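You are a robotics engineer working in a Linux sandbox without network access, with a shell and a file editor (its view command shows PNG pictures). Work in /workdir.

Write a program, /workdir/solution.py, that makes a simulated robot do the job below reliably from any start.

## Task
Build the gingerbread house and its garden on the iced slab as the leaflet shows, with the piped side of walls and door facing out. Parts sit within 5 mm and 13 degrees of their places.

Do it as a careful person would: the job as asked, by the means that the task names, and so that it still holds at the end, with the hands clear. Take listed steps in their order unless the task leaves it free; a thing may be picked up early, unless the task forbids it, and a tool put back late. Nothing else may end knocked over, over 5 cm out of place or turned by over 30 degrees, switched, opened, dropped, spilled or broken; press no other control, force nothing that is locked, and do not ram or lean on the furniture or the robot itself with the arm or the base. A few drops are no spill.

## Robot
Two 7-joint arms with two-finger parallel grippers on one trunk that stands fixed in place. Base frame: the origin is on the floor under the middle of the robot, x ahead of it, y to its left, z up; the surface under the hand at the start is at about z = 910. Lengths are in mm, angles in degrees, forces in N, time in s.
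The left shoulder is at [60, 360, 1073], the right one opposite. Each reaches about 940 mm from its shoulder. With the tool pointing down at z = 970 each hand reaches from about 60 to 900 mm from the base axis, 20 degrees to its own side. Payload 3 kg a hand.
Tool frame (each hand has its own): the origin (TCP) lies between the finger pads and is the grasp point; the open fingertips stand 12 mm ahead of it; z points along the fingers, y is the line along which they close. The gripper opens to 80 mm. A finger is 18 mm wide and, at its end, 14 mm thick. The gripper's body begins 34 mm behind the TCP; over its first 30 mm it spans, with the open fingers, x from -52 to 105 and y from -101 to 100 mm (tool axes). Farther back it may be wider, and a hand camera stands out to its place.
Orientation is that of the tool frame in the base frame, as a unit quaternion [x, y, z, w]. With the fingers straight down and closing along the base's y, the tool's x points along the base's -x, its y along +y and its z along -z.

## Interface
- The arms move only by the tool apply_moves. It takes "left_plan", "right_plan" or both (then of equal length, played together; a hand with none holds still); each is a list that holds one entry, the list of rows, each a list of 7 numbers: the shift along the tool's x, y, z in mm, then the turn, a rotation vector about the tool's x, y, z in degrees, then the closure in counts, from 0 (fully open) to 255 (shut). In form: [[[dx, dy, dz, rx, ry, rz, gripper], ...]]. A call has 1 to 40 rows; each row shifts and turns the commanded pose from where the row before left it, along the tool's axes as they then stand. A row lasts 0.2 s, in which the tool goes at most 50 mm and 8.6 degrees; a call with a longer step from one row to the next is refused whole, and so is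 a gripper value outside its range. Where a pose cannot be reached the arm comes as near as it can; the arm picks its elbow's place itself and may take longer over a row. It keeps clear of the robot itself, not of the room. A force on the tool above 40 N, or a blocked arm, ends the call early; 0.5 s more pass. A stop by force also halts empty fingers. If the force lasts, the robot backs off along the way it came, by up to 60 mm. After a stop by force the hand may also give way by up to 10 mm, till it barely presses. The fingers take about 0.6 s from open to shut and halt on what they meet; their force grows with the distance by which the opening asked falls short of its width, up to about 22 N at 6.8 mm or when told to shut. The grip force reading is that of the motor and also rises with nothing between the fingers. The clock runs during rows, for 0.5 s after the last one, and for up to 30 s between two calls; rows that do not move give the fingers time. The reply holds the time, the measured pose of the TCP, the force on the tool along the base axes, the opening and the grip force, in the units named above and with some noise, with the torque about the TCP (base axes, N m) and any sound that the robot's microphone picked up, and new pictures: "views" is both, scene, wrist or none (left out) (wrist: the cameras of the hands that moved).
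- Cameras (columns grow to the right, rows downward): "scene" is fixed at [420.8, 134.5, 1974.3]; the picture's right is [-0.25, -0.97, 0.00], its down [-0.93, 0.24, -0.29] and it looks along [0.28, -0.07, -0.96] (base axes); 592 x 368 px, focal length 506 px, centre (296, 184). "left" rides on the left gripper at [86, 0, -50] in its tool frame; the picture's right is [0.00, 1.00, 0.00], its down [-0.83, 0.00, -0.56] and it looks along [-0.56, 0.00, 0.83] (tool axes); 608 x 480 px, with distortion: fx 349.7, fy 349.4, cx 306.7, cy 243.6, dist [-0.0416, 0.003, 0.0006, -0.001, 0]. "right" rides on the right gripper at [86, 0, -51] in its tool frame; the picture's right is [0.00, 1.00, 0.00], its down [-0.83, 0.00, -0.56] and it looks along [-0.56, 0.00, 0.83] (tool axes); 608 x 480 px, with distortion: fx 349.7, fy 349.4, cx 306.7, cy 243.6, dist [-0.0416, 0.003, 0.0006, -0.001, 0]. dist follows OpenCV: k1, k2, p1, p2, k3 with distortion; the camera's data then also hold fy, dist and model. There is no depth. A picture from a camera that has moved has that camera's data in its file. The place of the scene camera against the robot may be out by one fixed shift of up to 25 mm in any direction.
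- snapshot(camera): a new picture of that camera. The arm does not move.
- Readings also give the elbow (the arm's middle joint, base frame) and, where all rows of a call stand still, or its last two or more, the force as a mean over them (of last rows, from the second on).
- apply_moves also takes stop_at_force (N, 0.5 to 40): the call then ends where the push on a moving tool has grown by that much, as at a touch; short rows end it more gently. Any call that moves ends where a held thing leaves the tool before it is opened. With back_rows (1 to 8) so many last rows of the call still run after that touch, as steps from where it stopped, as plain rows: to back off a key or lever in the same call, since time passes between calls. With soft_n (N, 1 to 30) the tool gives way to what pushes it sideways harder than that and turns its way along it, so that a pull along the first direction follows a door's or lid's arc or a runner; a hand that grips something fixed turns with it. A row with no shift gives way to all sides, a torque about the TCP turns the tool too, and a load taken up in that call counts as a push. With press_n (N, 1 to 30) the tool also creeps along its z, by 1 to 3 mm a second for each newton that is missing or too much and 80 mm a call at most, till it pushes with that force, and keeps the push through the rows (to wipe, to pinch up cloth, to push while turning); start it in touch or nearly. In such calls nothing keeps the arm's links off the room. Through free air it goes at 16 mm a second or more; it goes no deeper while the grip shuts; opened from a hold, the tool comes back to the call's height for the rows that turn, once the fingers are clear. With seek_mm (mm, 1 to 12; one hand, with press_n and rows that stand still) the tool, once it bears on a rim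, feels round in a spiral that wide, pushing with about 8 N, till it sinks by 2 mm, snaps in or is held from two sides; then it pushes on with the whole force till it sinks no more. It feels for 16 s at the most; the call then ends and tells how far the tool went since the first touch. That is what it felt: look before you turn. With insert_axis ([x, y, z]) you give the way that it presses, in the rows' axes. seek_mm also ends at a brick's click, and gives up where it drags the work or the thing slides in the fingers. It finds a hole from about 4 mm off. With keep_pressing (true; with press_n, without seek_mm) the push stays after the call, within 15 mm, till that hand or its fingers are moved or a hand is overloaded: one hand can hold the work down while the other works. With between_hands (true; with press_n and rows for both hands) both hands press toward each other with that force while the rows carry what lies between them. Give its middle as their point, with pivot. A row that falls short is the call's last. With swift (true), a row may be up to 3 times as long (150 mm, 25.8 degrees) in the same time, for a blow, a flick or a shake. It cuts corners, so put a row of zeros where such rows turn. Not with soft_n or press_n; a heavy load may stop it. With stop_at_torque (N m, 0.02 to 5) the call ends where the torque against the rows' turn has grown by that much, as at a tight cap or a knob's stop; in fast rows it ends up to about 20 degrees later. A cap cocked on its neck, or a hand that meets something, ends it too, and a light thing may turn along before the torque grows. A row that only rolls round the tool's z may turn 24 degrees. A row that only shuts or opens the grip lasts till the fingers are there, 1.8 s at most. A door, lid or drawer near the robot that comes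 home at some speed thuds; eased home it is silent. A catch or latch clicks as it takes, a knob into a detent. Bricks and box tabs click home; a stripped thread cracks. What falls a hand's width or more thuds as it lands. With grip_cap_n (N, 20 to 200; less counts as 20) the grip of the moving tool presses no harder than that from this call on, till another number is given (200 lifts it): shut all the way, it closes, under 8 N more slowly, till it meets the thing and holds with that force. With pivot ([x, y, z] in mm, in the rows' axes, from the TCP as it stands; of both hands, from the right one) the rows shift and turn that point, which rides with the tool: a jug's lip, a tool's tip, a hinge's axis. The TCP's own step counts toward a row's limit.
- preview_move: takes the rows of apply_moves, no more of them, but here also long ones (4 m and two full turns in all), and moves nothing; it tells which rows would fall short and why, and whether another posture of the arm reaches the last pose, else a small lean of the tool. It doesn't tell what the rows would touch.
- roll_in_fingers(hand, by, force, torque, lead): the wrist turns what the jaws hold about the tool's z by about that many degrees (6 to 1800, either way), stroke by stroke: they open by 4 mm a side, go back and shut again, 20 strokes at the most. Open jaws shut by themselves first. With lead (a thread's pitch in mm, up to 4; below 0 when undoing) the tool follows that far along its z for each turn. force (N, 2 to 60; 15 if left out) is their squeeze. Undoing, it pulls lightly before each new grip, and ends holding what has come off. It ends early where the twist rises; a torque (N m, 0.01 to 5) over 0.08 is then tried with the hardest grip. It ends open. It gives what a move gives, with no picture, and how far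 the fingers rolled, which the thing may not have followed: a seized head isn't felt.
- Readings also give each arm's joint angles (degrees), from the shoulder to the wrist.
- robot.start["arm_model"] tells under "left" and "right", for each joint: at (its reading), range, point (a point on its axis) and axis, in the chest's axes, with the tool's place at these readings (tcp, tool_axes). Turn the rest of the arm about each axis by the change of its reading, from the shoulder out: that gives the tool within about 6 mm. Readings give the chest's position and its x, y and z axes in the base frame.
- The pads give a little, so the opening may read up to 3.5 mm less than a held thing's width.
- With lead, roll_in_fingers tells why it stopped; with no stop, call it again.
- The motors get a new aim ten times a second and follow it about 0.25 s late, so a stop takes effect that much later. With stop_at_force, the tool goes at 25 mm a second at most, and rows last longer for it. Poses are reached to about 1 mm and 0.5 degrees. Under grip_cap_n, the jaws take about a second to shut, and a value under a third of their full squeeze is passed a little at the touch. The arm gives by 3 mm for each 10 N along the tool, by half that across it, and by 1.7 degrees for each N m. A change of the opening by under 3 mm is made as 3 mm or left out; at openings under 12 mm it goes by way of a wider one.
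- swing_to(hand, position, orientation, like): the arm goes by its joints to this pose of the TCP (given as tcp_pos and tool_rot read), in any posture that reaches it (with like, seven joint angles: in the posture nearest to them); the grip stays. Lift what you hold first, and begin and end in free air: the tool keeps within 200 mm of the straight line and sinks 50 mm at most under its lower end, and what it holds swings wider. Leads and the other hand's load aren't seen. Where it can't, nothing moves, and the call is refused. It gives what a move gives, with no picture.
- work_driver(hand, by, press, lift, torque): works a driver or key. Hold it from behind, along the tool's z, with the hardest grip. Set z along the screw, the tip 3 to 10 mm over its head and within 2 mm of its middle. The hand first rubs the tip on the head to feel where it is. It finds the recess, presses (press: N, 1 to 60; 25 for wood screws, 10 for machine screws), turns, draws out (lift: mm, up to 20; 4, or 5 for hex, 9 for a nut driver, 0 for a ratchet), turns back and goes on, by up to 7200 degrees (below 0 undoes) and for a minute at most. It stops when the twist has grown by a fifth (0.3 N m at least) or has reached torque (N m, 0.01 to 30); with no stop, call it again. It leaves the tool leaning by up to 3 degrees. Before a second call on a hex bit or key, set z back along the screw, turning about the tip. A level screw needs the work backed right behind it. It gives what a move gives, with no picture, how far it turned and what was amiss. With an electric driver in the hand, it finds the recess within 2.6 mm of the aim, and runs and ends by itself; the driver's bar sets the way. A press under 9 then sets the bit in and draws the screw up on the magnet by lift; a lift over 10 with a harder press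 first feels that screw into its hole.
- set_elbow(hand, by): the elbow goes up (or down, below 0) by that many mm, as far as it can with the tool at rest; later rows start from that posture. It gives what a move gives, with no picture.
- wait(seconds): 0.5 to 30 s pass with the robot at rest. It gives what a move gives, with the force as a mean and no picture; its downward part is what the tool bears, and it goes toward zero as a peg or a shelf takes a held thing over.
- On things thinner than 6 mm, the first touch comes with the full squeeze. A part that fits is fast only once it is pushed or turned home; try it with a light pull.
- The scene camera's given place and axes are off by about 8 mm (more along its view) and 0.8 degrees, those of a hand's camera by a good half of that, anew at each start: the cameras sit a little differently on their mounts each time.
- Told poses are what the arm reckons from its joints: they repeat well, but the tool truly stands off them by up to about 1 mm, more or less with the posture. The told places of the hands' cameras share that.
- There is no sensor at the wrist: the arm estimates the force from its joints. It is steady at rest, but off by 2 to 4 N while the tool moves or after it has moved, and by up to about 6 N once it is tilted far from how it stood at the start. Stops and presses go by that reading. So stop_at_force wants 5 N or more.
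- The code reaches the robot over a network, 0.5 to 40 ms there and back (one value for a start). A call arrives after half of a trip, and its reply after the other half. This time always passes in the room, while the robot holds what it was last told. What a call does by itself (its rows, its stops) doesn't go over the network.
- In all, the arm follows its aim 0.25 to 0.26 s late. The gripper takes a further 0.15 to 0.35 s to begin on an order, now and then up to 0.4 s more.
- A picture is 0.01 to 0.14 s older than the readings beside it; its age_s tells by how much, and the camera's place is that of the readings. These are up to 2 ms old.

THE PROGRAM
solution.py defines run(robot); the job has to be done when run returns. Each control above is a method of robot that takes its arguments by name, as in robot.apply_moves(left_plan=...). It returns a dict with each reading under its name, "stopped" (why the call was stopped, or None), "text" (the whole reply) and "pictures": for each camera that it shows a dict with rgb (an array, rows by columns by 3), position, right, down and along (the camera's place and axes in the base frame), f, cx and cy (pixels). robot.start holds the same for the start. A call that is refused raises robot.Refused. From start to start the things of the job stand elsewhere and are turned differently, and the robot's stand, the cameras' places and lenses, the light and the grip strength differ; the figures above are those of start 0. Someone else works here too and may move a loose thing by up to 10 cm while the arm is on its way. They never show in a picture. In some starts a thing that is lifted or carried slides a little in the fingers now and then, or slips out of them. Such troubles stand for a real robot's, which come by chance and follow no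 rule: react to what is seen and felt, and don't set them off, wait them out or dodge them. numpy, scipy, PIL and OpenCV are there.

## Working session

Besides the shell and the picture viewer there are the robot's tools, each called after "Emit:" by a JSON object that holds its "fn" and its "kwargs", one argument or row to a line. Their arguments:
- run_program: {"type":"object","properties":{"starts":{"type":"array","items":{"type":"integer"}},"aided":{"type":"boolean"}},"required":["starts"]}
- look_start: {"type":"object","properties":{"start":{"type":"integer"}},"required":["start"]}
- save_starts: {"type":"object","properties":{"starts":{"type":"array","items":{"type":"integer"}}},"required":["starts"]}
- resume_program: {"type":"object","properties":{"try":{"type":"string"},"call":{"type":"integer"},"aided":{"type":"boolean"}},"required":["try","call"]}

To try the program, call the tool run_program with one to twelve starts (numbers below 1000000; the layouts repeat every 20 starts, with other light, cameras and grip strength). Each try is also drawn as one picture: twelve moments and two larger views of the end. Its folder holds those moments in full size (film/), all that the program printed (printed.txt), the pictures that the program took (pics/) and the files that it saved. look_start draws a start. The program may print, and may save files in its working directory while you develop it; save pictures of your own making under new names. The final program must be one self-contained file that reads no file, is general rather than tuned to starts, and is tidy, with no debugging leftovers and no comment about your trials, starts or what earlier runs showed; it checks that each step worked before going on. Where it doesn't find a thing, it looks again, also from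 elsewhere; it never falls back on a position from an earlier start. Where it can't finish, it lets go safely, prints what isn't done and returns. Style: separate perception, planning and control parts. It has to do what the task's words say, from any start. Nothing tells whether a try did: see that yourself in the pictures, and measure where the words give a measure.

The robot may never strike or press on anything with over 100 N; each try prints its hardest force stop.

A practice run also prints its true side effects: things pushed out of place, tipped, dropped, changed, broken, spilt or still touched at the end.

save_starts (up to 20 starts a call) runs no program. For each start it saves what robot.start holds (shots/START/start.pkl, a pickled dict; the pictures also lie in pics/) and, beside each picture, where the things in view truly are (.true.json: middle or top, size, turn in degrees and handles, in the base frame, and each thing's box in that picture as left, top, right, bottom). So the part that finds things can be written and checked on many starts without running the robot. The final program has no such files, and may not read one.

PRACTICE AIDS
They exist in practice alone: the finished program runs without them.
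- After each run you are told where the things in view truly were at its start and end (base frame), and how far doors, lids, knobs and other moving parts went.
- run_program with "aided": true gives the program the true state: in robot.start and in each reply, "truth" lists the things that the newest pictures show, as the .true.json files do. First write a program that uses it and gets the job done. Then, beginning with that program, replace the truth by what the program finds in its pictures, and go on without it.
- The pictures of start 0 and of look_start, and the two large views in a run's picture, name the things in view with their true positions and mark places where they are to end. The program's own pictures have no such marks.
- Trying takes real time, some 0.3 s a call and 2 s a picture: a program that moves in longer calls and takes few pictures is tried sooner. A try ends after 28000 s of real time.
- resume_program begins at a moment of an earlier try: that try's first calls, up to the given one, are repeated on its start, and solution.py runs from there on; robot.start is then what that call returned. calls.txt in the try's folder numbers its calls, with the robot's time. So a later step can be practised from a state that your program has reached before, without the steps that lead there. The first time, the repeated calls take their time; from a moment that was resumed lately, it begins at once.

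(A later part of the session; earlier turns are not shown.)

```bash
cd /workdir && cat src/g_job.py
```

```text
# --------------------------------------------------------------------------------------------
# Control: taking, carrying and setting in parts, and sliding the slab and the rack
# --------------------------------------------------------------------------------------------


def persist(what, attempts, step, *arguments):
    """Does a step, again after each setback. Returns whether it worked in the end."""
    for _ in range(attempts):
        try:
            step(*arguments)
            return True
        except Setback as setback:
            print(f"Setback ({what}): {setback}.")
    return False


class Carry:
    """One part on its way as a plan's holds have it: in one hand, or passed on to the other."""

    def __init__(self, finder, part, plan):
        self.finder, self.rig, self.world, self.part = finder, finder.rig, finder.world, part
        self.source, *self.handover, self.target = plan
        self.arm, self.grip = self.source.arm, self.source.grip

    @property
    def in_hand(self):
        """The part's pose in the tool frame. A gumdrop's slight tilt is left out, as it drops onto its foot anyway."""
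        planned, local = inverse(self.grip.pose), self.part.local
        slight = self.part.kind in GUMDROP_KINDS.values() and angle_between(planned[:3, 2], local[:3, 2]) < 12
        return placed_at(local[:3, 3], planned) if slight else local

    def measure(self, doubt=0.4):
        return self.finder.measure(self.part, self.grip, self.arm, self.rig.other(self.arm), doubt)

    def find_in_hand(self):
        if not self.measure(3.0):
            raise Setback("it is not seen in the fingers")

    def still_held(self):
        """Whether the part is still in the fingers; if it has slipped out, it is taken to lie below them."""
        part = self.part
        if part.carrier is self.arm.hand and not self.arm.holds(self.grip.width):
            part.put_on(None)
            part.pose = shift(z=TABLE + 25 - part.middle[2]) @ part.pose
        return part.carrier is self.arm.hand

    def close_on(self, hold):
        """Comes in along the fingers to a hold and closes them on the part."""
        part, arm = self.part, hold.arm
        arm.set_opening(hold.gap)
        arm.follow([hold.tool @ shift(z=-35)], 12)
        if arm.feel_way(hold.tool, 5) > 3:
            part.blocked_tools.append(hold.tool)
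            arm.back_off()
            raise Setback("the fingers met something on their way to it")
        if not arm.grasp(hold.grip.width, part.kind.squeeze):
            part.failed_widths.append(hold.grip.width)
            self.let_go(hold)
            raise Setback("the fingers find no hold on it")
        self.arm, self.grip = arm, hold.grip
        part.carrier, part.local = arm.hand, inverse(hold.grip.pose)

    def pick(self, shots):
        """Takes the part, which the pictures show, and lifts it clear."""
        part, arm, hold = self.part, self.arm, self.source
        on_part = inverse(part.pose) @ hold.part
        self.rig.make_way(arm, hold.tool)
        self.finder.confirm(part, shots, self.rig.look_from(arm, hold.tool @ shift(z=-STANDOFF)))
        hold.part = part.pose @ on_part
        self.close_on(hold)
        arm.follow([shift(z=HOVER) @ hold.tool], 5)
        if not arm.holds(hold.grip.width):
            arm.feel_way(hold.tool, 4)
            self.let_go(hold)
            raise Setback("it does not stay in the fingers")
        if self.handover:
            self.pass_on(*self.handover)

    def pass_on(self, give, take):
        """Hands the part over to the other hand; both arms then draw apart."""
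        rig, part = self.rig, self.part
        rig.withdraw(take.arm)
        rig.travel(give.arm, give.tool)
        rig.travel(take.arm, take.tool @ shift(z=-2 * STANDOFF))
        take.arm.set_opening(take.gap)
        self.find_in_hand()
        take.arm.follow([part.pose @ take.grip.pose @ shift(z=-STANDOFF)], 12)
        self.measure()
        take.part = part.pose
        self.close_on(take)
        self.let_go(give)
        give.arm.back_off()
        rig.withdraw(give.arm)
        rig.withdraw(take.arm)

    def let_go(self, hold):
        """Opens the fingers, at first only so far that the part can come to rest between them, and draws them back."""
        for gap in (min(hold.grip.width + 5, hold.gap), hold.gap):
            hold.arm.set_opening(gap)
        if self.part.carrier is hold.arm.hand:
            self.part.put_on(None)
        hold.arm.back_off()

    def set_down(self, hold):
        """Lowers the part to a pose, or till it meets something, and lets go."""
        tool = hold.part @ inverse(self.in_hand)
        self.rig.travel(self.arm, shift(z=HOVER) @ tool)
        self.arm.feel_way(tool, 4)
        self.let_go(hold)

    def put_back(self):
        """Sets the part down where it came from, or on a free spot if it has changed hands."""
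        if self.still_held():
            self.arm.rise(30)
            spots = (parking_for(self.rig.arms, self.world, self.part, rest) for rest in self.part.kind.rests[::-1])
            holds = filter(None, (spot.best_hold(self.arm, self.grip, 100) for spot in spots))
            self.set_down(self.source if self.arm is self.source.arm else next(holds, self.target))


class Insertion(Carry):
    """A carry to a part's seat, guided by the holder's camera and the other hand's."""

    def __init__(self, finder, part, plan):
        super().__init__(finder, part, plan)
        self.watcher = self.rig.other(self.target.arm)
        self.goal = inverse(self.world.slab.pose) @ self.target.part

    def tool_for(self, offset):
        """The tool's pose that holds the part at an offset from its goal on the slab."""
        return self.world.slab.pose @ shift(*offset) @ self.goal @ inverse(self.in_hand)

    def watching_pose(self, hover):
        """Where the other camera best sees the part go in, clear of the holder's way to a point over the seat."""
        rig, part = self.rig, self.part
        tools = [self.tool_for(stage) for stage in part.stages]
        sights = [(Thing(part.name, part.shape, part.colours, tool @ part.local),
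                   [*self.world.scene(part), Thing("hand", self.arm.hand.shape, pose=tool)],
                   (tool @ CAMERA_IN_TOOL)[:3, 3]) for tool in tools]
        path = np.concatenate([rig.path_to(self.arm, self.tool_for(hover))[::-3], tools])
        views = rig.viewpoints(self.watcher, sights[-1][0].middle, (230, 280, 340), path)
        return views.best_for(sights, self.watcher.pose)

    def approach(self):
        """Posts the other camera, checks the slab with it, and takes the part over its seat."""
        rig, hover = self.rig, self.part.stages[0] + HOVER * UP
        for _ in range(3):
            try:
                post = self.watching_pose(hover)
            except Setback:
                rig.withdraw(self.arm)
                post = self.watching_pose(hover)
            if self.finder.follow(self.world.slab, [rig.look_from(self.watcher, post)]) < 10:
                rig.travel(self.arm, self.tool_for(hover))
                rig.travel(self.watcher, post)
                return
        raise Setback("the slab does not stay in one place")

    def line_up(self, offset):
        """Brings the part exactly to an offset from its goal, as both cameras see it."""
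        around = Surroundings(self.world, self.part, self.part.pose[None])
        for tolerance in (2.5, 5, 8, 12):
            if around.room(self.tool_for((0, 0, 0)), self.target.gap) < -1:
                raise Setback("it has slid so far in the fingers that the hand has no room")
            tool = self.tool_for(offset)
            self.arm.settle(tool, self.part.local[:3, 3])
            self.measure()
            if stride(tool, self.tool_for(offset)) < tolerance:
                self.arm.settle(self.tool_for(offset), self.part.local[:3, 3])
                return
        raise Setback("it does not hold still in the fingers")

    def lower(self):
        """Takes the part over its seat and down into it, till it bears lightly on it."""
        part, arm = self.part, self.arm
        if not self.still_held():
            return
        self.approach()
        self.find_in_hand()
        for stage, onward in itertools.pairwise([*part.stages, -UP]):
            self.line_up(stage)
            if arm.feel_way(self.tool_for(onward)) > 4:
                break
        self.measure()
        distance, angle = misfit(part, self.world.slab.pose @ self.goal)
        if distance > 3 or np.radians(angle) * part.shape.radius > 6:
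            arm.follow([shift(z=HOVER) @ arm.pose], 5)
            raise Setback(f"it stopped {distance:.0f} mm and {angle:.0f} degrees from its place")

    def set_in(self):
        """Lowers the part into its seat, lets go, and checks that it stands there."""
        part = self.part
        lowered = persist(f"lowering the {part.name}", 2, self.lower)
        if not self.still_held():
            raise Setback("it slipped out of the fingers")
        if not lowered:
            raise Setback("it does not go in as it is held")
        self.let_go(self.target)
        if not self.finder.in_place(part, [self.rig.shot(self.watcher), self.rig.look_from(self.arm, self.arm.pose)]):
            raise Setback("it is not seen in its place after it was let go")


class Slider:
    """Slides the slab or the rack over the table with the left hand, and keeps count of how far.

    The fingertips bear on a handle point of the tray. Work on it has to be within a reach of the shoulder.
    """

    def __init__(self, finder, tray, handle, reach):
        self.finder, self.rig, self.world, self.tray = finder, finder.rig, finder.world, tray
        self.handle, self.reach = handle, reach
        self.arm, self.moved = self.rig.left, np.zeros(3)

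    def relocate(self, move):
        """Finds the tray again after it was meant to slide by a move."""
        tray, before = self.tray, self.tray.middle
        tray.pose = shift(*move) @ tray.pose
        self.finder.refind(tray, self.arm)
        self.moved += tray.middle - before

    def draw_near(self, pose):
        """Draws the tray till work at a pose on it is near enough. Returns whether that was needed."""
        tray, arm = self.tray, self.arm
        for attempt in range(4):
            others = [thing for thing in self.world.scene(tray) if thing.carrier is not tray]
            move = plan_draw(tray, arm.shoulder, (pose[0, 3], 0, 0), self.reach, others)
            tool = tray.pose @ shift(*self.handle) @ DOWN @ shift(z=-FINGERTIP)
            if np.linalg.norm(move) < 15 or Surroundings(self.world, tray, tray.pose[None]).room(tool, 80) < 2:
                return attempt > 0
            self.rig.make_way(arm, shift(*move) @ tool)
            if self.finder.follow(tray, [self.rig.look_from(arm, shift(z=HOVER) @ tool)]) < 8:
                self.rig.travel(arm, shift(z=HOVER) @ tool)
                arm.follow([shift(z=6) @ tool], 6)
                arm.press(shift(z=-4) @ tool)
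                arm.play(paced([arm.pose, shift(*move + 6 * unit(move)) @ arm.pose], 6))
                arm.rise(30)
                self.relocate(move)
        return True

    def push_back(self):
        """Pushes the slab by its front edge to near where it stood."""
        slab, arm = self.tray, self.arm
        for _ in range(3):
            ahead = slab.pose[:3, 0]
            move = -(self.moved @ ahead + 8) * ahead
            if np.linalg.norm(self.moved) < 42 or move @ ahead < 8:
                return
            tool = slab.pose @ shift(-166.5, 0, -7) @ turn(y=160) @ shift(9, 0, -FINGERTIP)
            self.rig.look_from(arm, shift(*-15 * ahead) @ tool)
            arm.feel_way(shift(*move - UP) @ tool, 2.5, 25)
            arm.play(paced([arm.pose, shift(*-20 * ahead) @ arm.pose], 3))
            self.relocate(move)
        raise Setback("it does not slide")


# --------------------------------------------------------------------------------------------
# The job
# --------------------------------------------------------------------------------------------


class Builder:
    """Carries out the leaflet's steps in their order, and tries again where one does not work."""

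    def __init__(self, robot):
        self.world = world = World()
        self.rig = Rig(robot, world)
        self.finder = Finder(self.rig)
        self.slab = Slider(self.finder, world.slab, (-128, 0, 0), 765)
        self.rack = Slider(self.finder, world.rack, (-215, -135, 8), 780)
        self.mishap = False

    def steps(self):
        """The slab goes back to its place before the fences and sticks are set, as these tip easily."""
        parts = self.world.parts
        loose = [part for part in parts if part.home is None]
        settings = [(f"set in the {part.name}", self.add, part) for part in parts]
        return [("look round", self.finder.survey),
                *[(f"find the {part.name}", self.finder.locate, part) for part in loose],
                *[(f"ready the {part.name}", self.ready, part) for part in loose],
                *settings[:-4],
                ("push the slab back", self.slab.push_back),
                ("check the house", self.review, parts[:-4]),
                *settings[-4:],
                ("check all parts", self.review, parts)]

    def build(self):
        """Does the steps till one fails for good, clears up, and tells what is left."""
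        steps = self.steps()
        while steps and persist(steps[0][0], 6, *steps[0][1:]):
            steps.pop(0)
        clearing_up = [("push the slab back", self.slab.push_back),
                       *[(f"take the {arm.side} hand away", self.rig.withdraw, arm) for arm in self.rig.arms]]
        steps += [step for step in clearing_up if not persist(step[0], 3, *step[1:])]
        print("Not done: " + "; ".join(step[0] for step in steps) + "." if steps else "The house and its garden stand.")

    @contextlib.contextmanager
    def holding(self, carry, shots):
        """Picks a part up, and puts it back if it is still in the hand afterwards."""
        try:
            carry.pick(shots)
            yield
        finally:
            persist(f"put the {carry.part.name} back", 3, carry.put_back)

    def plan(self, part, target):
        """The holds that take a part to a target: with one hand if that is possible, else with both."""
        source, spot = source_of(self.world, part), apply(self.world.slab.pose, (-200, 0, 100))
        arms, grips = self.rig.arms, all_grips(part, part.pose)
        plan = plan_transfer(arms, part.kind.grips, source, target, 12) or plan_transfer(arms, grips, source, target)
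        if plan or part.kind.brittle:
            return plan
        return plan_handover(arms, grips, source, target, spot, self.rig.heights(22))

    def rearrange(self, part, shots, beside_slab=False):
        """Makes a part easier to take: sets it down on a free spot, or else shoves it into the open."""
        parkings = (parking_for(self.rig.arms, self.world, part, rest, beside_slab)
                    for rest in part.kind.rests if resting_height(part.shape, rest) < 26)
        plan = next(filter(None, (self.plan(part, parking) for parking in parkings)), None)
        if plan:
            carry = Carry(self.finder, part, plan)
            with self.holding(carry, shots):
                carry.set_down(carry.target)
        else:
            self.shove(part, shots)

    def shove(self, part, shots):
        """Slides a part along with the shut fingertips, and then looks whether a tray has gone along."""
        plan = plan_shove(self.rig.arms, self.world, part)
        if not plan:
            raise Setback("no hand can take it as it lies")
        arm, tool, move, depth = plan
        touched = [tray for tray in self.world.trays if clearance(part, part.pose, [tray]) < 10]
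        self.rig.make_way(arm, shift(*move) @ tool)
        self.finder.confirm(part, shots, self.rig.look_from(arm, shift(z=STANDOFF) @ tool))
        arm.set_opening(0)
        arm.follow([shift(z=20) @ tool], 10)
        if arm.feel_way(shift(z=-depth) @ tool) < depth + 2.5:
            part.put_on(None)
            part.pose = shift(*move) @ part.pose
            arm.feel_way(shift(*move) @ arm.pose, 5, 12)
            arm.feel_way(shift(*-PUSH_PLAY * unit(move) * (not depth)) @ arm.pose)
        arm.rise(STANDOFF)
        for tray in touched:
            self.finder.refind(tray, arm)

    def nudge(self, part):
        """Pushes a part that leans in its slot upright with the shut fingertips."""
        plan = plan_nudge(self.rig.arms, self.world, part)
        if not plan:
            raise Setback("it leans, and no hand can get at it")
        arm, tool, move = plan
        self.rig.make_way(arm, tool)
        self.rig.travel(arm, shift(z=STANDOFF) @ tool)
        arm.set_opening(0)
        if arm.feel_way(tool, 5) < 3:
            arm.feel_way(shift(*move) @ tool, 1)
            arm.feel_way(tool, 2)
            part.local = part.seat
        arm.rise(STANDOFF)

    def ready(self, part):
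        """Sees to it that a loose part is out of the slab's way and, if it is a gumdrop, on its foot."""
        for _ in range(3):
            upright = part.known and (part.kind is WAFERS or part.pose[2, 2] > 0.9)
            if upright and not in_slabs_way(self.world, apply(part.pose, part.shape.corners)):
                return
            self.rearrange(part, self.finder.locate(part), beside_slab=True)
            self.finder.locate(part)
        raise Setback("it does not come to rest as wanted")

    def add(self, part):
        """Sets in the next part. After a mishap with it, those that stood already are checked first."""
        earlier = self.world.parts[:self.world.parts.index(part)]
        if self.mishap and earlier:
            self.finder.locate(part)
            self.review(earlier)
        self.mishap = True
        self.install(part)
        self.mishap = False

    def install(self, part):
        """Brings a part to its seat from wherever it is, in several goes if it lies awkwardly."""
        slab = self.world.slab
        for _ in range(5):
            shots = self.finder.locate(part)
            if seated(part, slab):
                part.put_on(slab)
                return
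            slab_drawn = self.slab.draw_near(part.seat)
            rack_drawn = part.carrier is self.world.rack and self.rack.draw_near(part.local)
            if slab_drawn or rack_drawn:
                shots = self.finder.locate(part)
            plan = self.plan(part, seat_of(self.world, part))
            if plan:
                insertion = Insertion(self.finder, part, plan)
                with self.holding(insertion, shots):
                    insertion.set_in()
                return
            if leaning(part, slab):
                self.nudge(part)
            else:
                self.rearrange(part, shots)
        raise Setback("no hand can take it to its place")

    def review(self, parts):
        """Looks at the work from all round, and sets in again those of some parts that are out of place."""
        slab = self.world.slab
        shots = [self.rig.look_at(arm, slab.middle + 20 * UP, 280, *side)
                 for arm in self.rig.arms for side in ((-50, 50), (0, 45), (50, 50))]
        self.finder.follow(slab, shots)
        amiss = [part for part in parts
                 if not (part.known and seated(part, slab) and self.finder.in_place(part, shots))]
        for part in amiss:
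            self.install(part)


def run(robot):
    Builder(robot).build()
```

```bash
cd /workdir && cat src/d_planning.py | head -300
```

```text
# --------------------------------------------------------------------------------------------
# Planning: reach, clearance, routes, viewpoints and grasps
# --------------------------------------------------------------------------------------------

DOWN = turn(y=180)
STANDOFF = 60.0
FULL_REACH = 712.0
UPPER_ARM, FOREARM, WRIST_OFFSET, WRIST_TO_TCP = 326.6, 392.8, 88.0, 207.0
HAND_BALLS = np.array([(0, y, -70, 45) for y in (-68, -23, 23, 68)]
                      + [(88, 0, -70, 32), (0, 0, -15, 45), (0, 0, -140, 55), (0, 0, -215, 62)], float)
SHUT_TIP = box((-9, 9), (-14, 14), (FINGERTIP,))
PUSH_PLAY = 4.0
UNDERSIDE = unit(box((-1, 0, 1), (-1, 0, 1), (-1,)))


class Posture:
    """How an arm stands, elbow up, for each of a stack of tool poses.

    Its slack tells how far the wrist is from flipping over, which it does where the tool tilts up
    past the forearm's line.
    """

    def __init__(self, shoulder, poses):
        self.poses = poses = np.reshape(poses, (-1, 4, 4))
        axis = poses[:, :3, 2]
        forearm = unit(poses[:, :3, 3] - WRIST_TO_TCP * axis - shoulder)
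        for _ in range(4):
            outwards = unit(forearm - axis * dot(forearm, axis))
            wrist = poses[:, :3, 3] - WRIST_TO_TCP * axis - WRIST_OFFSET * outwards
            along, span = unit(wrist - shoulder), np.linalg.norm(wrist - shoulder, axis=1, keepdims=True)
            above, length = unit(UP - along * along[:, 2:]), np.clip(span, 200, UPPER_ARM + FOREARM - 1)
            ahead = (UPPER_ARM ** 2 - FOREARM ** 2 + length ** 2) / (2 * length)
            rise = np.sqrt(UPPER_ARM ** 2 - ahead ** 2)
            slope = np.arctan2(rise, length - ahead) + np.radians(12.1)
            forearm = along * np.cos(slope) - above * np.sin(slope)
        elbow = shoulder + ahead * along + rise * above
        self.reach, self.bend = span[:, 0], angle_between(forearm, axis) * np.sign(dot(forearm, outwards)[:, 0])
        self.swivel = angle_between(np.cross(forearm, axis), np.cross(above, along))
        self.slack = self.bend * np.clip((135 - self.swivel) / 45, 0.2, 1.4)
        roll = np.degrees(np.arctan2(dot(outwards, poses[:, :3, 1]), -dot(outwards, poses[:, :3, 0])))[:, 0]
        self.roll = (225 - np.sign(shoulder[1]) * roll) % 360 - 225
        self.links = np.stack([elbow + (wrist - elbow) * share for share in np.linspace(0, 1, 6)], 1)

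    @property
    def strain(self):
        """Zero for an easy pose, growing towards the joints' ends, and infinite beyond them."""
        shares = np.array([(self.reach - 680) / (FULL_REACH - 680), (400 - self.reach) / 100, (48 - self.slack) / 32,
                           (self.bend - 140) / 25, (self.swivel - 60) / 50, (np.abs(self.roll + 45) - 120) / 35])
        return np.where(shares.max(0) > 1, np.inf, 2 * (np.maximum(shares, 0) ** 2).sum(0))

    @property
    def underside(self):
        return np.concatenate([self.links[:, k, None] + 70 * UNDERSIDE for k in (3, 4, 5)], 1)

    def balls(self):
        """Centres and radii of balls that cover the arm."""
        centres = np.concatenate([self.links, apply(self.poses, HAND_BALLS[:, :3])], 1)
        return centres, np.r_[np.full(self.links.shape[1], 75), HAND_BALLS[:, 3]]

    def room_from(self, other):
        """For each pose, the distance to the nearest part of another arm's postures."""
        (mine, radii), (theirs, _) = self.balls(), other.balls()
        distances = np.linalg.norm(mine[:, None, :, None] - theirs[None, :, None], axis=-1)
        return (distances - radii[:, None] - radii).min((1, 2, 3))

    def forearm_room(self, other):
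        """For each pose, the forearm's distance from another arm in its pose of the same index."""
        theirs, radii = other.balls()
        return (np.linalg.norm(self.links[:, :, None] - theirs[:, None], axis=-1) - 75 - radii).min((1, 2))


class HeightMap:
    """The heights that a travelling hand has to stay above: the things' tops with a margin."""

    CELL, CORNER, SIZE = 4.0, np.array([0.0, -900.0]), (350, 450)

    def __init__(self, things, margin, lowest):
        tops = np.full(self.SIZE, -np.inf, np.float32)
        for thing in things:
            points = apply(thing.pose, thing.shape.cloud)
            np.maximum.at(tops, self.cells(points), points[:, 2])
        width = 2 * round(margin / self.CELL) + 1
        grown = cv2.dilate(tops, cv2.getStructuringElement(cv2.MORPH_ELLIPSE, (width, width)))
        self.heights = np.maximum(grown + margin, lowest)

    def cells(self, points):
        cells = np.clip(((points[..., :2] - self.CORNER) / self.CELL).astype(int), 0, np.subtract(self.SIZE, 1))
        return cells[..., 0], cells[..., 1]

    def lift(self, posture, points):
        """How far each pose has to rise for the arm, and points that ride on the tool, to be clear."""
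        points = np.concatenate([apply(posture.poses, points), posture.underside], 1)
        return np.maximum((self.heights[self.cells(points)] - points[..., 2]).max(1), 0)


def hand_points(gap):
    cloud = hand_shape(10 * int(np.ceil(gap / 10))).cloud
    return cloud[cloud[:, 2] > -112]


def stride(a, b):
    """The length of a move, with a degree counted as five millimetres."""
    step = untwist(inverse(a) @ b)
    return max(np.linalg.norm(step[:3]), 5 * np.linalg.norm(step[3:]))


def blend(a, b, share):
    return a @ twist(share * untwist(inverse(a) @ b))


def righted(pose, share):
    """A tool's pose with a share of its tilt taken out."""
    return about(pose[:3, 3], twist(share * untwist(aligning(pose[:3, 2], -UP)))) @ pose


def glide(shoulder, start, end):
    """Close poses from start to end in a straight line.

    The tool rolls the way that the wrist can follow, and rights itself meanwhile as far as it takes
    to keep the wrist from flipping.
    """
    tilt = aligning(start[:3, 2], end[:3, 2])
    roll = untwist(inverse(tilt @ start) @ end)[5]
    wanted, options = min(Posture(shoulder, [start, end]).slack.min() - 1, 35), []
    for righting, way in itertools.product((0, 0.3, 0.6, 1), (roll, roll - np.copysign(360, roll))):
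        shares = np.linspace(0, 1, int(max(stride(start, end), 5 * abs(way)) / 12) + 2)
        turns = [twist(share * untwist(tilt)) @ start @ turn(z=share * way) for share in shares]
        path = np.array([righted(placed_at((start + share * (end - start))[:3, 3], turned),
                                 righting * np.sin(np.pi * share)) for share, turned in zip(shares, turns)])
        posture = Posture(shoulder, path)
        past_stop = np.abs(np.diff(posture.roll)).max() > 180
        options.append((max(wanted - posture.slack.min(), 0) + 100 * past_stop, path))
        if not options[-1][0]:
            break
    return min(options, key=lambda option: option[0])[1]


def eased(shoulder, path):
    """The path with the tool leaning outwards wherever the arm would not reach otherwise."""
    path = path.copy()
    for _ in range(40):
        for k in np.nonzero(Posture(shoulder, path).reach > FULL_REACH + 1)[0]:
            axis = unit(np.cross(path[k, :3, 3] - shoulder, UP))
            path[k] = about(path[k, :3, 3], turn(*axis)) @ path[k]
    return path


def route(shoulder, start, end, points, heights):
    """A path that rises as far as needed, crosses over all that is in the way, and comes down."""
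    path = glide(shoulder, start, end)
    for _ in range(3):
        levels = path[:, 2, 3] + heights.lift(Posture(shoulder, eased(shoulder, path)), points)
        path[:, 2, 3] = np.minimum(np.maximum.accumulate(levels), np.maximum.accumulate(levels[::-1])[::-1])
        steps = np.arange(len(path))
        path[:, 2, 3] = (path[:, 2, 3] - 12 * np.abs(steps[:, None] - steps)).max(1)
    rise, descent = glide(shoulder, start, path[0]), glide(shoulder, path[-1], end)
    return np.concatenate([[start], eased(shoulder, np.concatenate([rise[1:-1], path, descent[1:-1]])), [end]])


class Viewpoints:
    """The poses from which an arm's camera can look at a point, clear of the scene and the other arm."""

    def __init__(self, shoulder, point, distances, heights, other=None):
        grid = np.array(list(itertools.product(range(-180, 180, 15), range(25, 100, 10), distances, (0, -14, 14))))
        azimuth, depression = np.radians(grid[:, :2].T)
        sights = np.c_[np.cos(depression) * np.cos(azimuth), np.cos(depression) * np.sin(azimuth), -np.sin(depression)]
        eyes = point - grid[:, 2:3] * sights
        poses = np.tile(np.eye(4), (len(grid), 1, 1))
        poses[:, :3, :3] = Rotation.from_euler("ZY", np.c_[grid[:, 0], 124 + grid[:, 1] + grid[:, 3]], True).as_matrix()
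        poses[:, :3, 3] = eyes - poses[:, :3, :3] @ CAMERA_IN_TOOL[:3, 3]
        costs = Posture(shoulder, poses).strain + np.abs(grid[:, 3]) / 20
        keep = np.nonzero(np.isfinite(costs))[0]
        posture = Posture(shoulder, poses[keep])
        free = heights.lift(posture, hand_points(80)[::3]) <= 0
        keep = keep[free if other is None else free & (posture.room_from(other) > 35)]
        self.point, self.poses, self.eyes, self.costs = point, poses[keep], eyes[keep], costs[keep]

    def nearest(self, azimuth, depression):
        """The pose that looks most nearly in the given direction."""
        wish = apply(turn(z=azimuth) @ turn(y=depression), (1, 0, 0))
        askew = (np.degrees(np.arctan2(-self.poses[:, 0, 1], self.poses[:, 1, 1])) - azimuth + 180) % 360 - 180
        return self.poses[np.argmin(self.costs + angle_between(self.point - self.eyes, wish) / 6 + np.abs(askew) / 30)]

    def best_for(self, sights, start):
        """The pose whose pictures tell most about a thing's pose.

        Each sight gives the thing at one of its stations, the other things, and another eye that sees it there.
        """
        known = [np.diag(np.array([5, 5, 5, 8, 8, 8]) ** -2.0) + information(*sight) for sight in sights]
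        costs = self.costs + np.array([stride(start, pose) for pose in self.poses]) / 500
        lever = np.r_[1, 1, 1, np.full(3, np.radians(sights[0][0].shape.radius))] ** 2
        tried = []
        for k in np.argsort(costs):
            if len(tried) < 30 and all(np.linalg.norm(self.eyes[k] - self.eyes[j]) > 70 for _, j in tried):
                doubts = [np.diag(inverse(before + information(thing, others, self.eyes[k]))) @ lever
                          for before, (thing, others, _) in zip(known, sights)]
                tried.append((3 * np.log(doubts).mean() + costs[k], k))
        return self.poses[min(tried)[1]]


def information(thing, others, eye):
    """The normal matrix that a picture from eye would add to the fit of a thing's pose."""
    total = np.zeros((6, 6))
    for colour in thing.colours:
        local, across = outline(thing, colour, others, eye)
        pull = across / dot(across, across)
        slopes = np.c_[pull, np.radians(np.cross(local - thing.shape.middle, pull))]
        total += slopes.T @ slopes
    return total


class Surroundings:
    """The things near some poses of a part, for exact checks of a hand's clearance."""

    def __init__(self, world, part, poses):
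        things, middles, backdrop = world.scene(part), apply(poses, [part.shape.middle]), world.backdrop
        near = [thing for thing in things
                if np.linalg.norm(thing.middle - middles, axis=-1).min() < thing.shape.radius + 170]
        self.trays = [(inverse(thing.pose), thing.shape) for thing in near if not isinstance(thing, Part)]
        self.edges, self.points = (
            np.vstack([np.zeros((0, 3))] + [apply(thing.pose, thing.shape.cloud if of_parts else thing.shape.edges[0])
                                            for thing in near if isinstance(thing, Part) == of_parts])
            for of_parts in (False, True))
        self.backdrop, self.heights = backdrop, HeightMap(things, 10, TABLE + 20)

    def room(self, pose, gap):
        """The hand's distance from the surroundings, up to 8 mm; that from table and trays counts double."""
        corners = apply(pose, hand_shape(gap).corners)
        low = corners[corners[:, 2] < TABLE + 32]
        room = 2 * min([corners[:, 2].min() - TABLE]
                       + [shape.distance(apply(back, low)).min() for back, shape in self.trays if len(low)])
        if room > 1:
            room = min(room, hand_room(pose, gap, self.points))
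        return min(room, 2 * hand_room(pose, gap, self.edges)) if room > 1 else room

    def hindrance(self, shoulder, tools):
        """For each tool pose, the cost of the arm's strain and of its nearness to the scene and the leaflet."""
        posture = Posture(shoulder, tools)
        corners = apply(inverse(self.backdrop.pose) @ tools, hand_shape(40).corners)
        depths = -self.backdrop.shape.distance(corners.reshape(-1, 3)).reshape(len(tools), -1).min(1)
        costs = np.maximum(posture.strain, Posture(shoulder, shift(z=20) @ tools).strain) + np.maximum(depths, 0) / 10
        return np.where(self.heights.lift(posture, np.zeros((0, 3))) > 0, np.inf, costs)


def hand_room(pose, gap, points):
    """The hand's distance from points, counted up to 8 mm."""
    local = pose[:3, :3].T @ (points - pose[:3, 3]).T
    x, y, z = np.abs(local[0]), np.abs(local[1]), local[2]
    near = ((z < -26) & (((x < 31) & (y < 110)) | ((y < 27) & (x < 115)))) | ((z < 20) & (x < 19) & (y < gap / 2 + 34))
    return hand_shape(gap).distance(local.T[near]).min(initial=8.0) if near.any() else 8.0


@dataclass
class Hold:
    """An arm's grip on a part at some pose, and the opening with which the fingers come or go."""
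    cost: float
    arm: object
    grip: Grip
    part: np.ndarray
    gap: int

    @property
    def tool(self):
        return self.part @ self.grip.pose


class Station:
    """One end of a part's way: the poses that it may have there, each with a cost.

    Where it is picked up, it may be lying otherwise till the fingers shut.
    """

    def __init__(self, world, part, poses, costs, lying=None):
        self.part, self.poses, self.costs, self.lying = part, poses, costs, lying
        self.around = Surroundings(world, part, poses)

    @functools.cache
    def arm_costs(self, arm, grip):
        """Each pose's cost with an arm and a grip: higher on the other arm's side, and where a hand was blocked."""
        tools, across = self.poses @ grip.pose, np.maximum(-self.poses[:, 1, 3] * np.sign(arm.shoulder[1]), 0) / 100
        blocked = sum(np.abs((tools - tool) * (60, 60, 60, 1)).max((1, 2)) < 20 for tool in self.part.blocked_tools)
        return self.around.hindrance(arm.shoulder, tools) + self.costs + across + 4 * blocked

    def best_hold(self, arm, grip, limit):
        """The hold with this arm and grip that is easiest and has most room, if one costs less than limit."""
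        best, costs = None, self.arm_costs(arm, grip)
        for k in np.argsort(costs):
            if not costs[k] < limit:
                break
            tool = self.poses[k] @ grip.pose
            own_points = apply(self.poses[k] if self.lying is None else self.lying, self.part.shape.cloud)
            shut_room = self.around.room(tool, round(grip.width))
            for play in (9, 6, 3.5):
                gap, cost = min(80, round(grip.width + 2 * play)), costs[k] + (9 - play) / 6
                needed = max(6 / (max(limit - cost, 0) + 1), 1)
                if cost >= limit or shut_room <= needed:
                    continue
                room = min(shut_room, 2 * hand_room(tool, gap, own_points))
                for step in (0, 15, 35, STANDOFF):
                    for way in (tool @ shift(z=-step), shift(z=step) @ tool)[:1 + bool(step)]:
```

```bash
cd /workdir && cat src/d_planning.py | tail -n +301
```

```text
                        room = min(room, self.around.room(way, gap)) if room > needed else room
                if room > needed:
                    limit = cost + max(6 / room - 1, 0)
                    best = Hold(limit, arm, grip, self.poses[k], gap)
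        return best


def level(kind, pose):
    """The pose that looks the same for a sort of part and has its y axis most nearly level."""
    if kind.round:
        return pose @ turn(z=heading(pose[2, :2]))
    return min(pose @ kind.symmetries, key=lambda same: abs(same[2, 1]))


def tip_towards(pose, direction):
    """The shift of a tool that brings the fingertips' foremost edge in a direction to where the TCP was."""
    return shift(-9 * np.sign(np.round(pose[:3, 0] @ direction, 3)), 0, -FINGERTIP)


def all_grips(part, pose):
    """A part's grips, and more from above on its spans as it lies; the shallower ones stop just short of the table."""
    grips, down = list(part.kind.grips), -level(part.kind, pose)[2, :3]
    for span in part.kind.spans:
        towards, tilts = unit(down - span.closing * (down @ span.closing)), range(-span.tilt, span.tilt + 1, 15)
        for depth in (2.3, 6) * bool(towards @ down > 0.6):
            cost = 4 - depth / 6 + 3 * part.failed_widths.count(span.width)
            grips += [Grip(shift(*depth * towards) @ grip.pose @ tip_towards(grip.pose, towards), grip.width, grip.cost)
                      for grip in pinches(span.closing, span.width, [span.middle], tilts, cost=cost, towards=towards)]
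    return grips


def source_of(world, part):
    """Where a part is picked up. A lying rod swings into line as the fingers shut."""
    poses = level(part.kind, part.pose) @ part.kind.symmetries
    swings = (0, -12, 12, -24, 24) if part.kind is WAFERS else (0,)
    return Station(world, part, np.concatenate([about(part.middle, turn(z=swing)) @ poses for swing in swings]),
                   np.repeat(np.abs(swings) / 4, len(poses)), part.pose)


def plan_transfer(arms, grips, source, target, limit=24.0):
    """The holds, at pick and put, with which one hand most easily takes a part from a source to a target."""
    options = [(grip.cost + source.arm_costs(arm, grip).min() + target.arm_costs(arm, grip).min(), arm, grip)
               for arm, grip in itertools.product(arms, grips)]
    best = None
    for bound, arm, grip in sorted(options, key=lambda option: option[0]):
        if bound >= limit:
            break
        pick = source.best_hold(arm, grip, limit - grip.cost - target.arm_costs(arm, grip).min())
        put = pick and target.best_hold(arm, grip, limit - grip.cost - pick.cost)
        if put:
            best, limit = [pick, put], grip.cost + pick.cost + put.cost - 0.3
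    return best


@functools.cache
def room_between_hands(giving, taking):
    """How near two hands on one part come to each other while one arrives and the other leaves."""
    points, other = hand_points(giving.width + 18)[::3], hand_shape(min(80, round(taking.width + 18)))
    return min(other.distance(apply(inverse(taking.pose @ shift(z=-come)) @ giving.pose @ shift(z=-go), points)).min()
               for come, go in ((0, 0), (30, 0), (STANDOFF, 0), (0, 30), (0, STANDOFF)))


def meeting(part, pick, put, spot, heights):
    """The cost and the part's pose for passing it from one hand to the other above a spot."""
    poses = ANY_TURNS @ shift(*-part.shape.middle)
    poses[:, :3, 3] += spot
    slants = np.array([angle_between((poses @ hold.grip.pose)[:, :3, 2], -UP) for hold in (pick, put)])
    poses, costs = poses[slants.max(0) < 110], ((slants / 60) ** 2).sum(0)[slants.max(0) < 110]
    if not len(poses):
        return np.inf, None

    def postures(back):
        return [Posture(hold.arm.shoulder, poses @ hold.grip.pose @ shift(z=-back)) for hold in (pick, put)]

    poses[:, 2, 3] += np.max([heights.lift(posture, hand_shape(80).corners)
                              for posture in postures(0) + postures(2 * STANDOFF)], 0)
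    for giver, taker in (postures(0), postures(2 * STANDOFF)):
        room = np.minimum(giver.forearm_room(taker), taker.forearm_room(giver))
        costs = costs + (giver.strain + taker.strain) / 2 + np.maximum(60 - room, 0) / 10
    return costs.min(), poses[costs.argmin()]


def plan_handover(arms, grips, source, target, spot, heights, limit=36.0):
    """The holds with which one hand picks a part up and gives it above a spot, and the other takes and puts it."""
    picks, puts = ([hold for arm in arms for grip in choice if (hold := station.best_hold(arm, grip, 16))]
                   for station, choice in ((source, grips), (target, source.part.kind.grips)))
    pairs = [(pick.grip.cost + pick.cost + 2 * (put.grip.cost + put.cost), pick, put)
             for pick, put in itertools.product(picks, puts) if pick.arm is not put.arm]
    best = None
    for bound, pick, put in sorted(pairs, key=lambda pair: pair[0])[:600]:
        room = room_between_hands(pick.grip, put.grip) if bound < limit else 0
        if room > 5 and bound + 40 / room < limit:
            cost, pose = meeting(source.part, pick, put, spot, heights)
            if bound + 40 / room + cost < limit:
                give, take = (Hold(cost, hold.arm, hold.grip, pose, min(80, round(hold.grip.width + 18)))
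                              for hold in (pick, put))
                best, limit = [pick, give, take, put], bound + 40 / room + cost - 0.5
    return best


def seat_of(world, part):
    """Where a part may be let go in or just over its seat."""
    seats, lifts = world.slab.pose @ part.seat @ part.kind.symmetries, (0, 2, 4, 6)
    return Station(world, part, np.concatenate([shift(z=lift) @ seats for lift in lifts]), np.repeat(lifts, len(seats)))


def settled(part, pose, trays):
    """A part's pose after it has sunk straight onto the tray or the table under its middle."""
    above = np.r_[apply(pose, part.shape.middle)[:2], TABLE + 100]
    surface = max(above[2] - cast(trays, above, above - UP[None])[0][0], TABLE)
    return shift(z=surface - apply(pose, part.shape.corners)[:, 2].min()) @ pose


def clearance(part, pose, things):
    """The least distance of a part at a pose from things, leaving out what it merely rests on."""
    points = apply(shift(z=3) @ pose, part.shape.cloud)
    near = [thing for thing in things
            if np.linalg.norm(thing.middle - points[0]) < thing.shape.radius + 2 * part.shape.radius + 15]
    return min((thing.shape.distance(apply(inverse(thing.pose), points)).min() for thing in near), default=15)


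def in_slabs_way(world, points, margin=0.0):
    """Whether any of the points lies on the slab or where it may be drawn to."""
    points = apply(inverse(world.slab.pose), points)[..., :2]
    return (np.abs(points - (-105, 0)) < np.add((225, 170), margin)).all(-1).any()


def onward_costs(arms, world, part, poses):
    """For poses that differ only in place and heading, how hard one arm would find the way on to the part's seat."""
    poses = poses @ inverse(poses[0]) @ level(part.kind, poses[0])
    source, target = Station(world, part, poses, 0), seat_of(world, part)
    costs = [grip.cost + source.arm_costs(arm, grip) + target.arm_costs(arm, grip).min()
             for arm, grip in itertools.product(arms, all_grips(part, poses[0]))
             if target.arm_costs(arm, grip).min() < 12]
    return np.min([np.full(len(poses), 20), *costs], 0)


def parking_for(arms, world, part, rest, beside_slab=False):
    """Where a part may be let go lying in a given way: on a free spot of the board or near the table's front.

    A gumdrop may lean a little, since it then drops onto its foot.
    """
    others = [thing for thing in world.scene(part) if thing is not world.board]
    points = np.vstack([apply(thing.pose, thing.shape.cloud) for thing in others])
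    zones = [apply(world.board.pose, box(range(-88, -57, 10), range(25, 160, 10), (0,)))] * int(part.shape.radius < 60)
    zones += [box((430,), range(y, y + 200, 20), (TABLE,)) for y in ((-320, 140) if beside_slab else (-200, 20))]
    leans = (0, 10, 20, 30) if part.kind in GUMDROP_KINDS.values() else (0,)
    lies_so = level(part.kind, part.pose)[2] @ level(part.kind, rest)[2] > 0.95
    goals, costs = [], []
    for spots in zones:
        spot = max(spots, key=lambda spot: np.linalg.norm((points - spot)[:, :2], axis=1).min())
        futile = lies_so and np.linalg.norm((part.middle - spot)[:2]) < 20
        for yaw, lean in itertools.product(range(0, 360, 15), leans):
            goal = placed_at(spot, turn(z=yaw) @ turn(y=-lean) @ rest) @ shift(*-part.shape.middle)
            goals.append(shift(z=1) @ settled(part, goal, [world.board]))
            in_the_way = beside_slab and in_slabs_way(world, apply(goal, part.shape.corners), 10)
            costs.append((lean / 15) ** 2 + 8 * futile + max(12 - clearance(part, goals[-1], others), 0)
                         + max(3 - clearance(part, goals[-1], [world.board]), 0) * 5 + 100 * in_the_way)
    onward = np.repeat(onward_costs(arms, world, part, np.array(goals[::len(leans)])), len(leans))
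    return Station(world, part, np.array(goals), costs + (onward - onward.min()) / 2)


def openness(arms, part, pose, obstacles):
    """How well a part lies for being taken, in mm: with room from what stands higher, and within easy reach."""
    points = apply(pose, part.shape.cloud)
    room = KDTree(obstacles[obstacles[:, 2] > points[:, 2].min() + 3, :2]).query(points[:, :2])[0].min()
    reach = min(np.linalg.norm(points.mean(0) - arm.shoulder) for arm in arms)
    return min(room, 70) - max(reach - 640, 0) / 3


def outlying(point):
    """Below 1 well within the table and the arms' reach, and growing outwards."""
    return (np.abs(point[:2] - (650, 0)) / (230, 420)).max()


def drag_moves(arms, world, part):
    """The level moves that bring a part into the open, over known table and past other things, best first."""
    others, trays = world.scene(part), world.trays
    obstacles = np.vstack([apply(thing.pose, thing.shape.cloud) for thing in others])
    least, before = min(clearance(part, part.pose, others), 2) - 1.5, openness(arms, part, part.pose, obstacles)
    ups = [pose[:3, :3] @ rest[2, :3] for pose in part.pose @ part.kind.symmetries for rest in part.kind.rests]
    flat = about(part.middle, aligning(max(ups, key=lambda up: up[2]), UP)) @ part.pose
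    options = []
    for way in np.vstack([(tray.pose @ spins(24 if tray is world.slab else 4))[:, :3, 0] for tray in trays]):
        for length in range(10, 261, 10):
            end = settled(part, shift(*length * way) @ flat, trays)
            blocked = clearance(part, shift(*length * way) @ part.pose, others) < least
            if blocked or outlying(apply(end, part.shape.middle)) > max(outlying(part.middle), 1):
                break
            gain = openness(arms, part, end, obstacles) - before
            options += [(length / 8 - gain, length * way)] * bool(gain > 5)
    return [move for _, move in sorted(options, key=lambda option: option[0])]


def plan_stroke(arms, world, part, tools, move):
    """The arm, the tool pose (of the given ones) and the move with which shut fingertips come down and go along."""
    around = Surroundings(world, part, np.array([part.pose, shift(*move) @ part.pose]))
    costs = np.array([around.hindrance(arm.shoulder, tools) + around.hindrance(arm.shoulder, shift(*move) @ tools)
                      for arm in arms]) + np.arange(len(tools)) / 50
    steps = [*np.linspace(0, 1, 6)[:, None] * move, 30 * UP, 60 * UP, move + 30 * UP]
    for a, t in zip(*np.unravel_index(np.argsort(costs, None), costs.shape)):
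        if costs[a, t] < 20 and all(around.room(shift(*step) @ tools[t], 0) > 3 for step in steps):
            return arms[a], tools[t], move
    return None


def pushing_tools(part, way):
    """Tool poses with the shut fingertips just behind a part that is to go a way, low and upright ones first."""
    frame = shift(*part.middle) @ turn(z=heading(way))
    cloud, tools = apply(inverse(frame) @ part.pose, part.shape.cloud), []
    low, high = cloud[:, 2].min(), cloud[:, 2].max()
    leans = ((0, 0), (0, 15), (15, 0), (-15, 0), (0, -10), (0, 30), (30, 0), (-30, 0))
    for height, lean, spin in itertools.product(np.arange(low + 2, high - 4, 6), leans, spins(4)):
        orientation = turn(*lean) @ DOWN @ spin
        tip, back = apply(orientation, SHUT_TIP), -orientation[:3, 2]
        beside = cloud[cloud[:, 2] > height - 1]
        beside = beside - np.outer(beside[:, 2] - height, back / back[2])
        if ((np.abs(beside[:, 1]) < 8) & (beside[:, 2] > height + 3)).sum() > 10:
            rear = beside[np.abs(beside[:, 1]) < 17, 0].min() - PUSH_PLAY
            place = shift(rear - tip[:, 0].max(), -tip[:, 1].mean(), height - tip[:, 2].min())
            tools.append(frame @ place @ orientation)
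    return np.array(tools)


def dragging_tools(part):
    """Tool poses with the shut fingertips on top of a part."""
    cloud = apply(part.pose, part.shape.cloud)
    spots = (part.middle + box(*[np.array([0, -0.4, 0.4]) * part.shape.radius] * 2, (0,)))[:, :2]
    under = [cloud[np.linalg.norm(cloud[:, :2] - spot, axis=1) < 5] for spot in spots]
    tops = [np.r_[points[:, :2].mean(0), points[:, 2].max()] for points in under if len(points) > 3]
    return np.array([shift(*top) @ spin @ lean @ tip_towards(lean, -UP) for top in tops
                     for lean in (turn(y=180), turn(y=200), turn(y=160), turn(y=220)) for spin in spins(12)])


def plan_shove(arms, world, part):
    """The stroke that brings a part into the open, and how deep the fingertips bear on it.

    They push it from behind if there is room for them, and else drag it from above.
    """
    moves, on_top = drag_moves(arms, world, part)[:60], dragging_tools(part)
    pushes = ((pushing_tools(part, unit(move)), move + PUSH_PLAY * unit(move), 0) for move in moves)
    drags = ((on_top, move, 1.2 if part.kind.squeeze else 3) for move in moves[:30])
    for tools, move, depth in itertools.chain(pushes, drags):
        stroke = len(tools) and plan_stroke(arms, world, part, tools, move)
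        if stroke:
            return *stroke, depth
    return None


def plan_nudge(arms, world, part):
    """The stroke that pushes a part, which leans in its slot, back onto its foot."""
    top = 0.8 * part.shape.corners[:, 2].max() * UP
    move = (apply(world.slab.pose @ part.seat, top) - apply(part.pose, top)) * (1, 1, 0)
    way = unit(move)
    start = apply(part.pose, top) - 100 * way
    start += (min(cast([part], start, start + way[None])[0][0], 100) - 9) * way
    leans = [turn(z=heading(way)) @ turn(y=tilt) @ spin for tilt in range(160, 119, -10) for spin in spins(2)]
    tools = np.array([shift(*start + aside * np.cross(way, UP)) @ lean @ tip_towards(lean, way)
                      for aside in (0, -8, 8) for lean in leans])
    return plan_stroke(arms, world, part, tools, move + 7.5 * way)


def footprint_room(tray, others, move):
    """The least distance from other things that a tray keeps while it slides by a level move."""
    points = np.vstack([apply(thing.pose, thing.shape.cloud) for thing in others])
    points = apply(inverse(tray.pose), points[points[:, 2] < TABLE + 25])
    low, high = tray.shape.corners.min(0)[:2], tray.shape.corners.max(0)[:2]
    steps = np.linspace(0, 1, 12)[:, None, None] * (move @ tray.pose[:3, :3])[:2]
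    return np.maximum(low - points[:, :2] + steps, points[:, :2] - steps - high).max(2).min()


def plan_draw(tray, shoulder, point, reach, others):
    """The shortest slide of a tray, clear of other things, that brings a point on it within reach of a shoulder."""
    moves = box(range(0, -241, -8), range(-32, 33, 8), (0,))
    excess = np.linalg.norm((apply(tray.pose, point) + moves - shoulder)[:, :2], axis=1) - reach
    costs = np.linalg.norm(moves * [1, 1.5, 1], axis=1) + 20 * np.maximum(excess, 0)
    wanted = min(footprint_room(tray, others, np.zeros(3)), 8)
    return moves[min(np.argsort(costs)[:100],
                     key=lambda k: costs[k] + 15 * max(wanted - footprint_room(tray, others, moves[k]), 0))]
```

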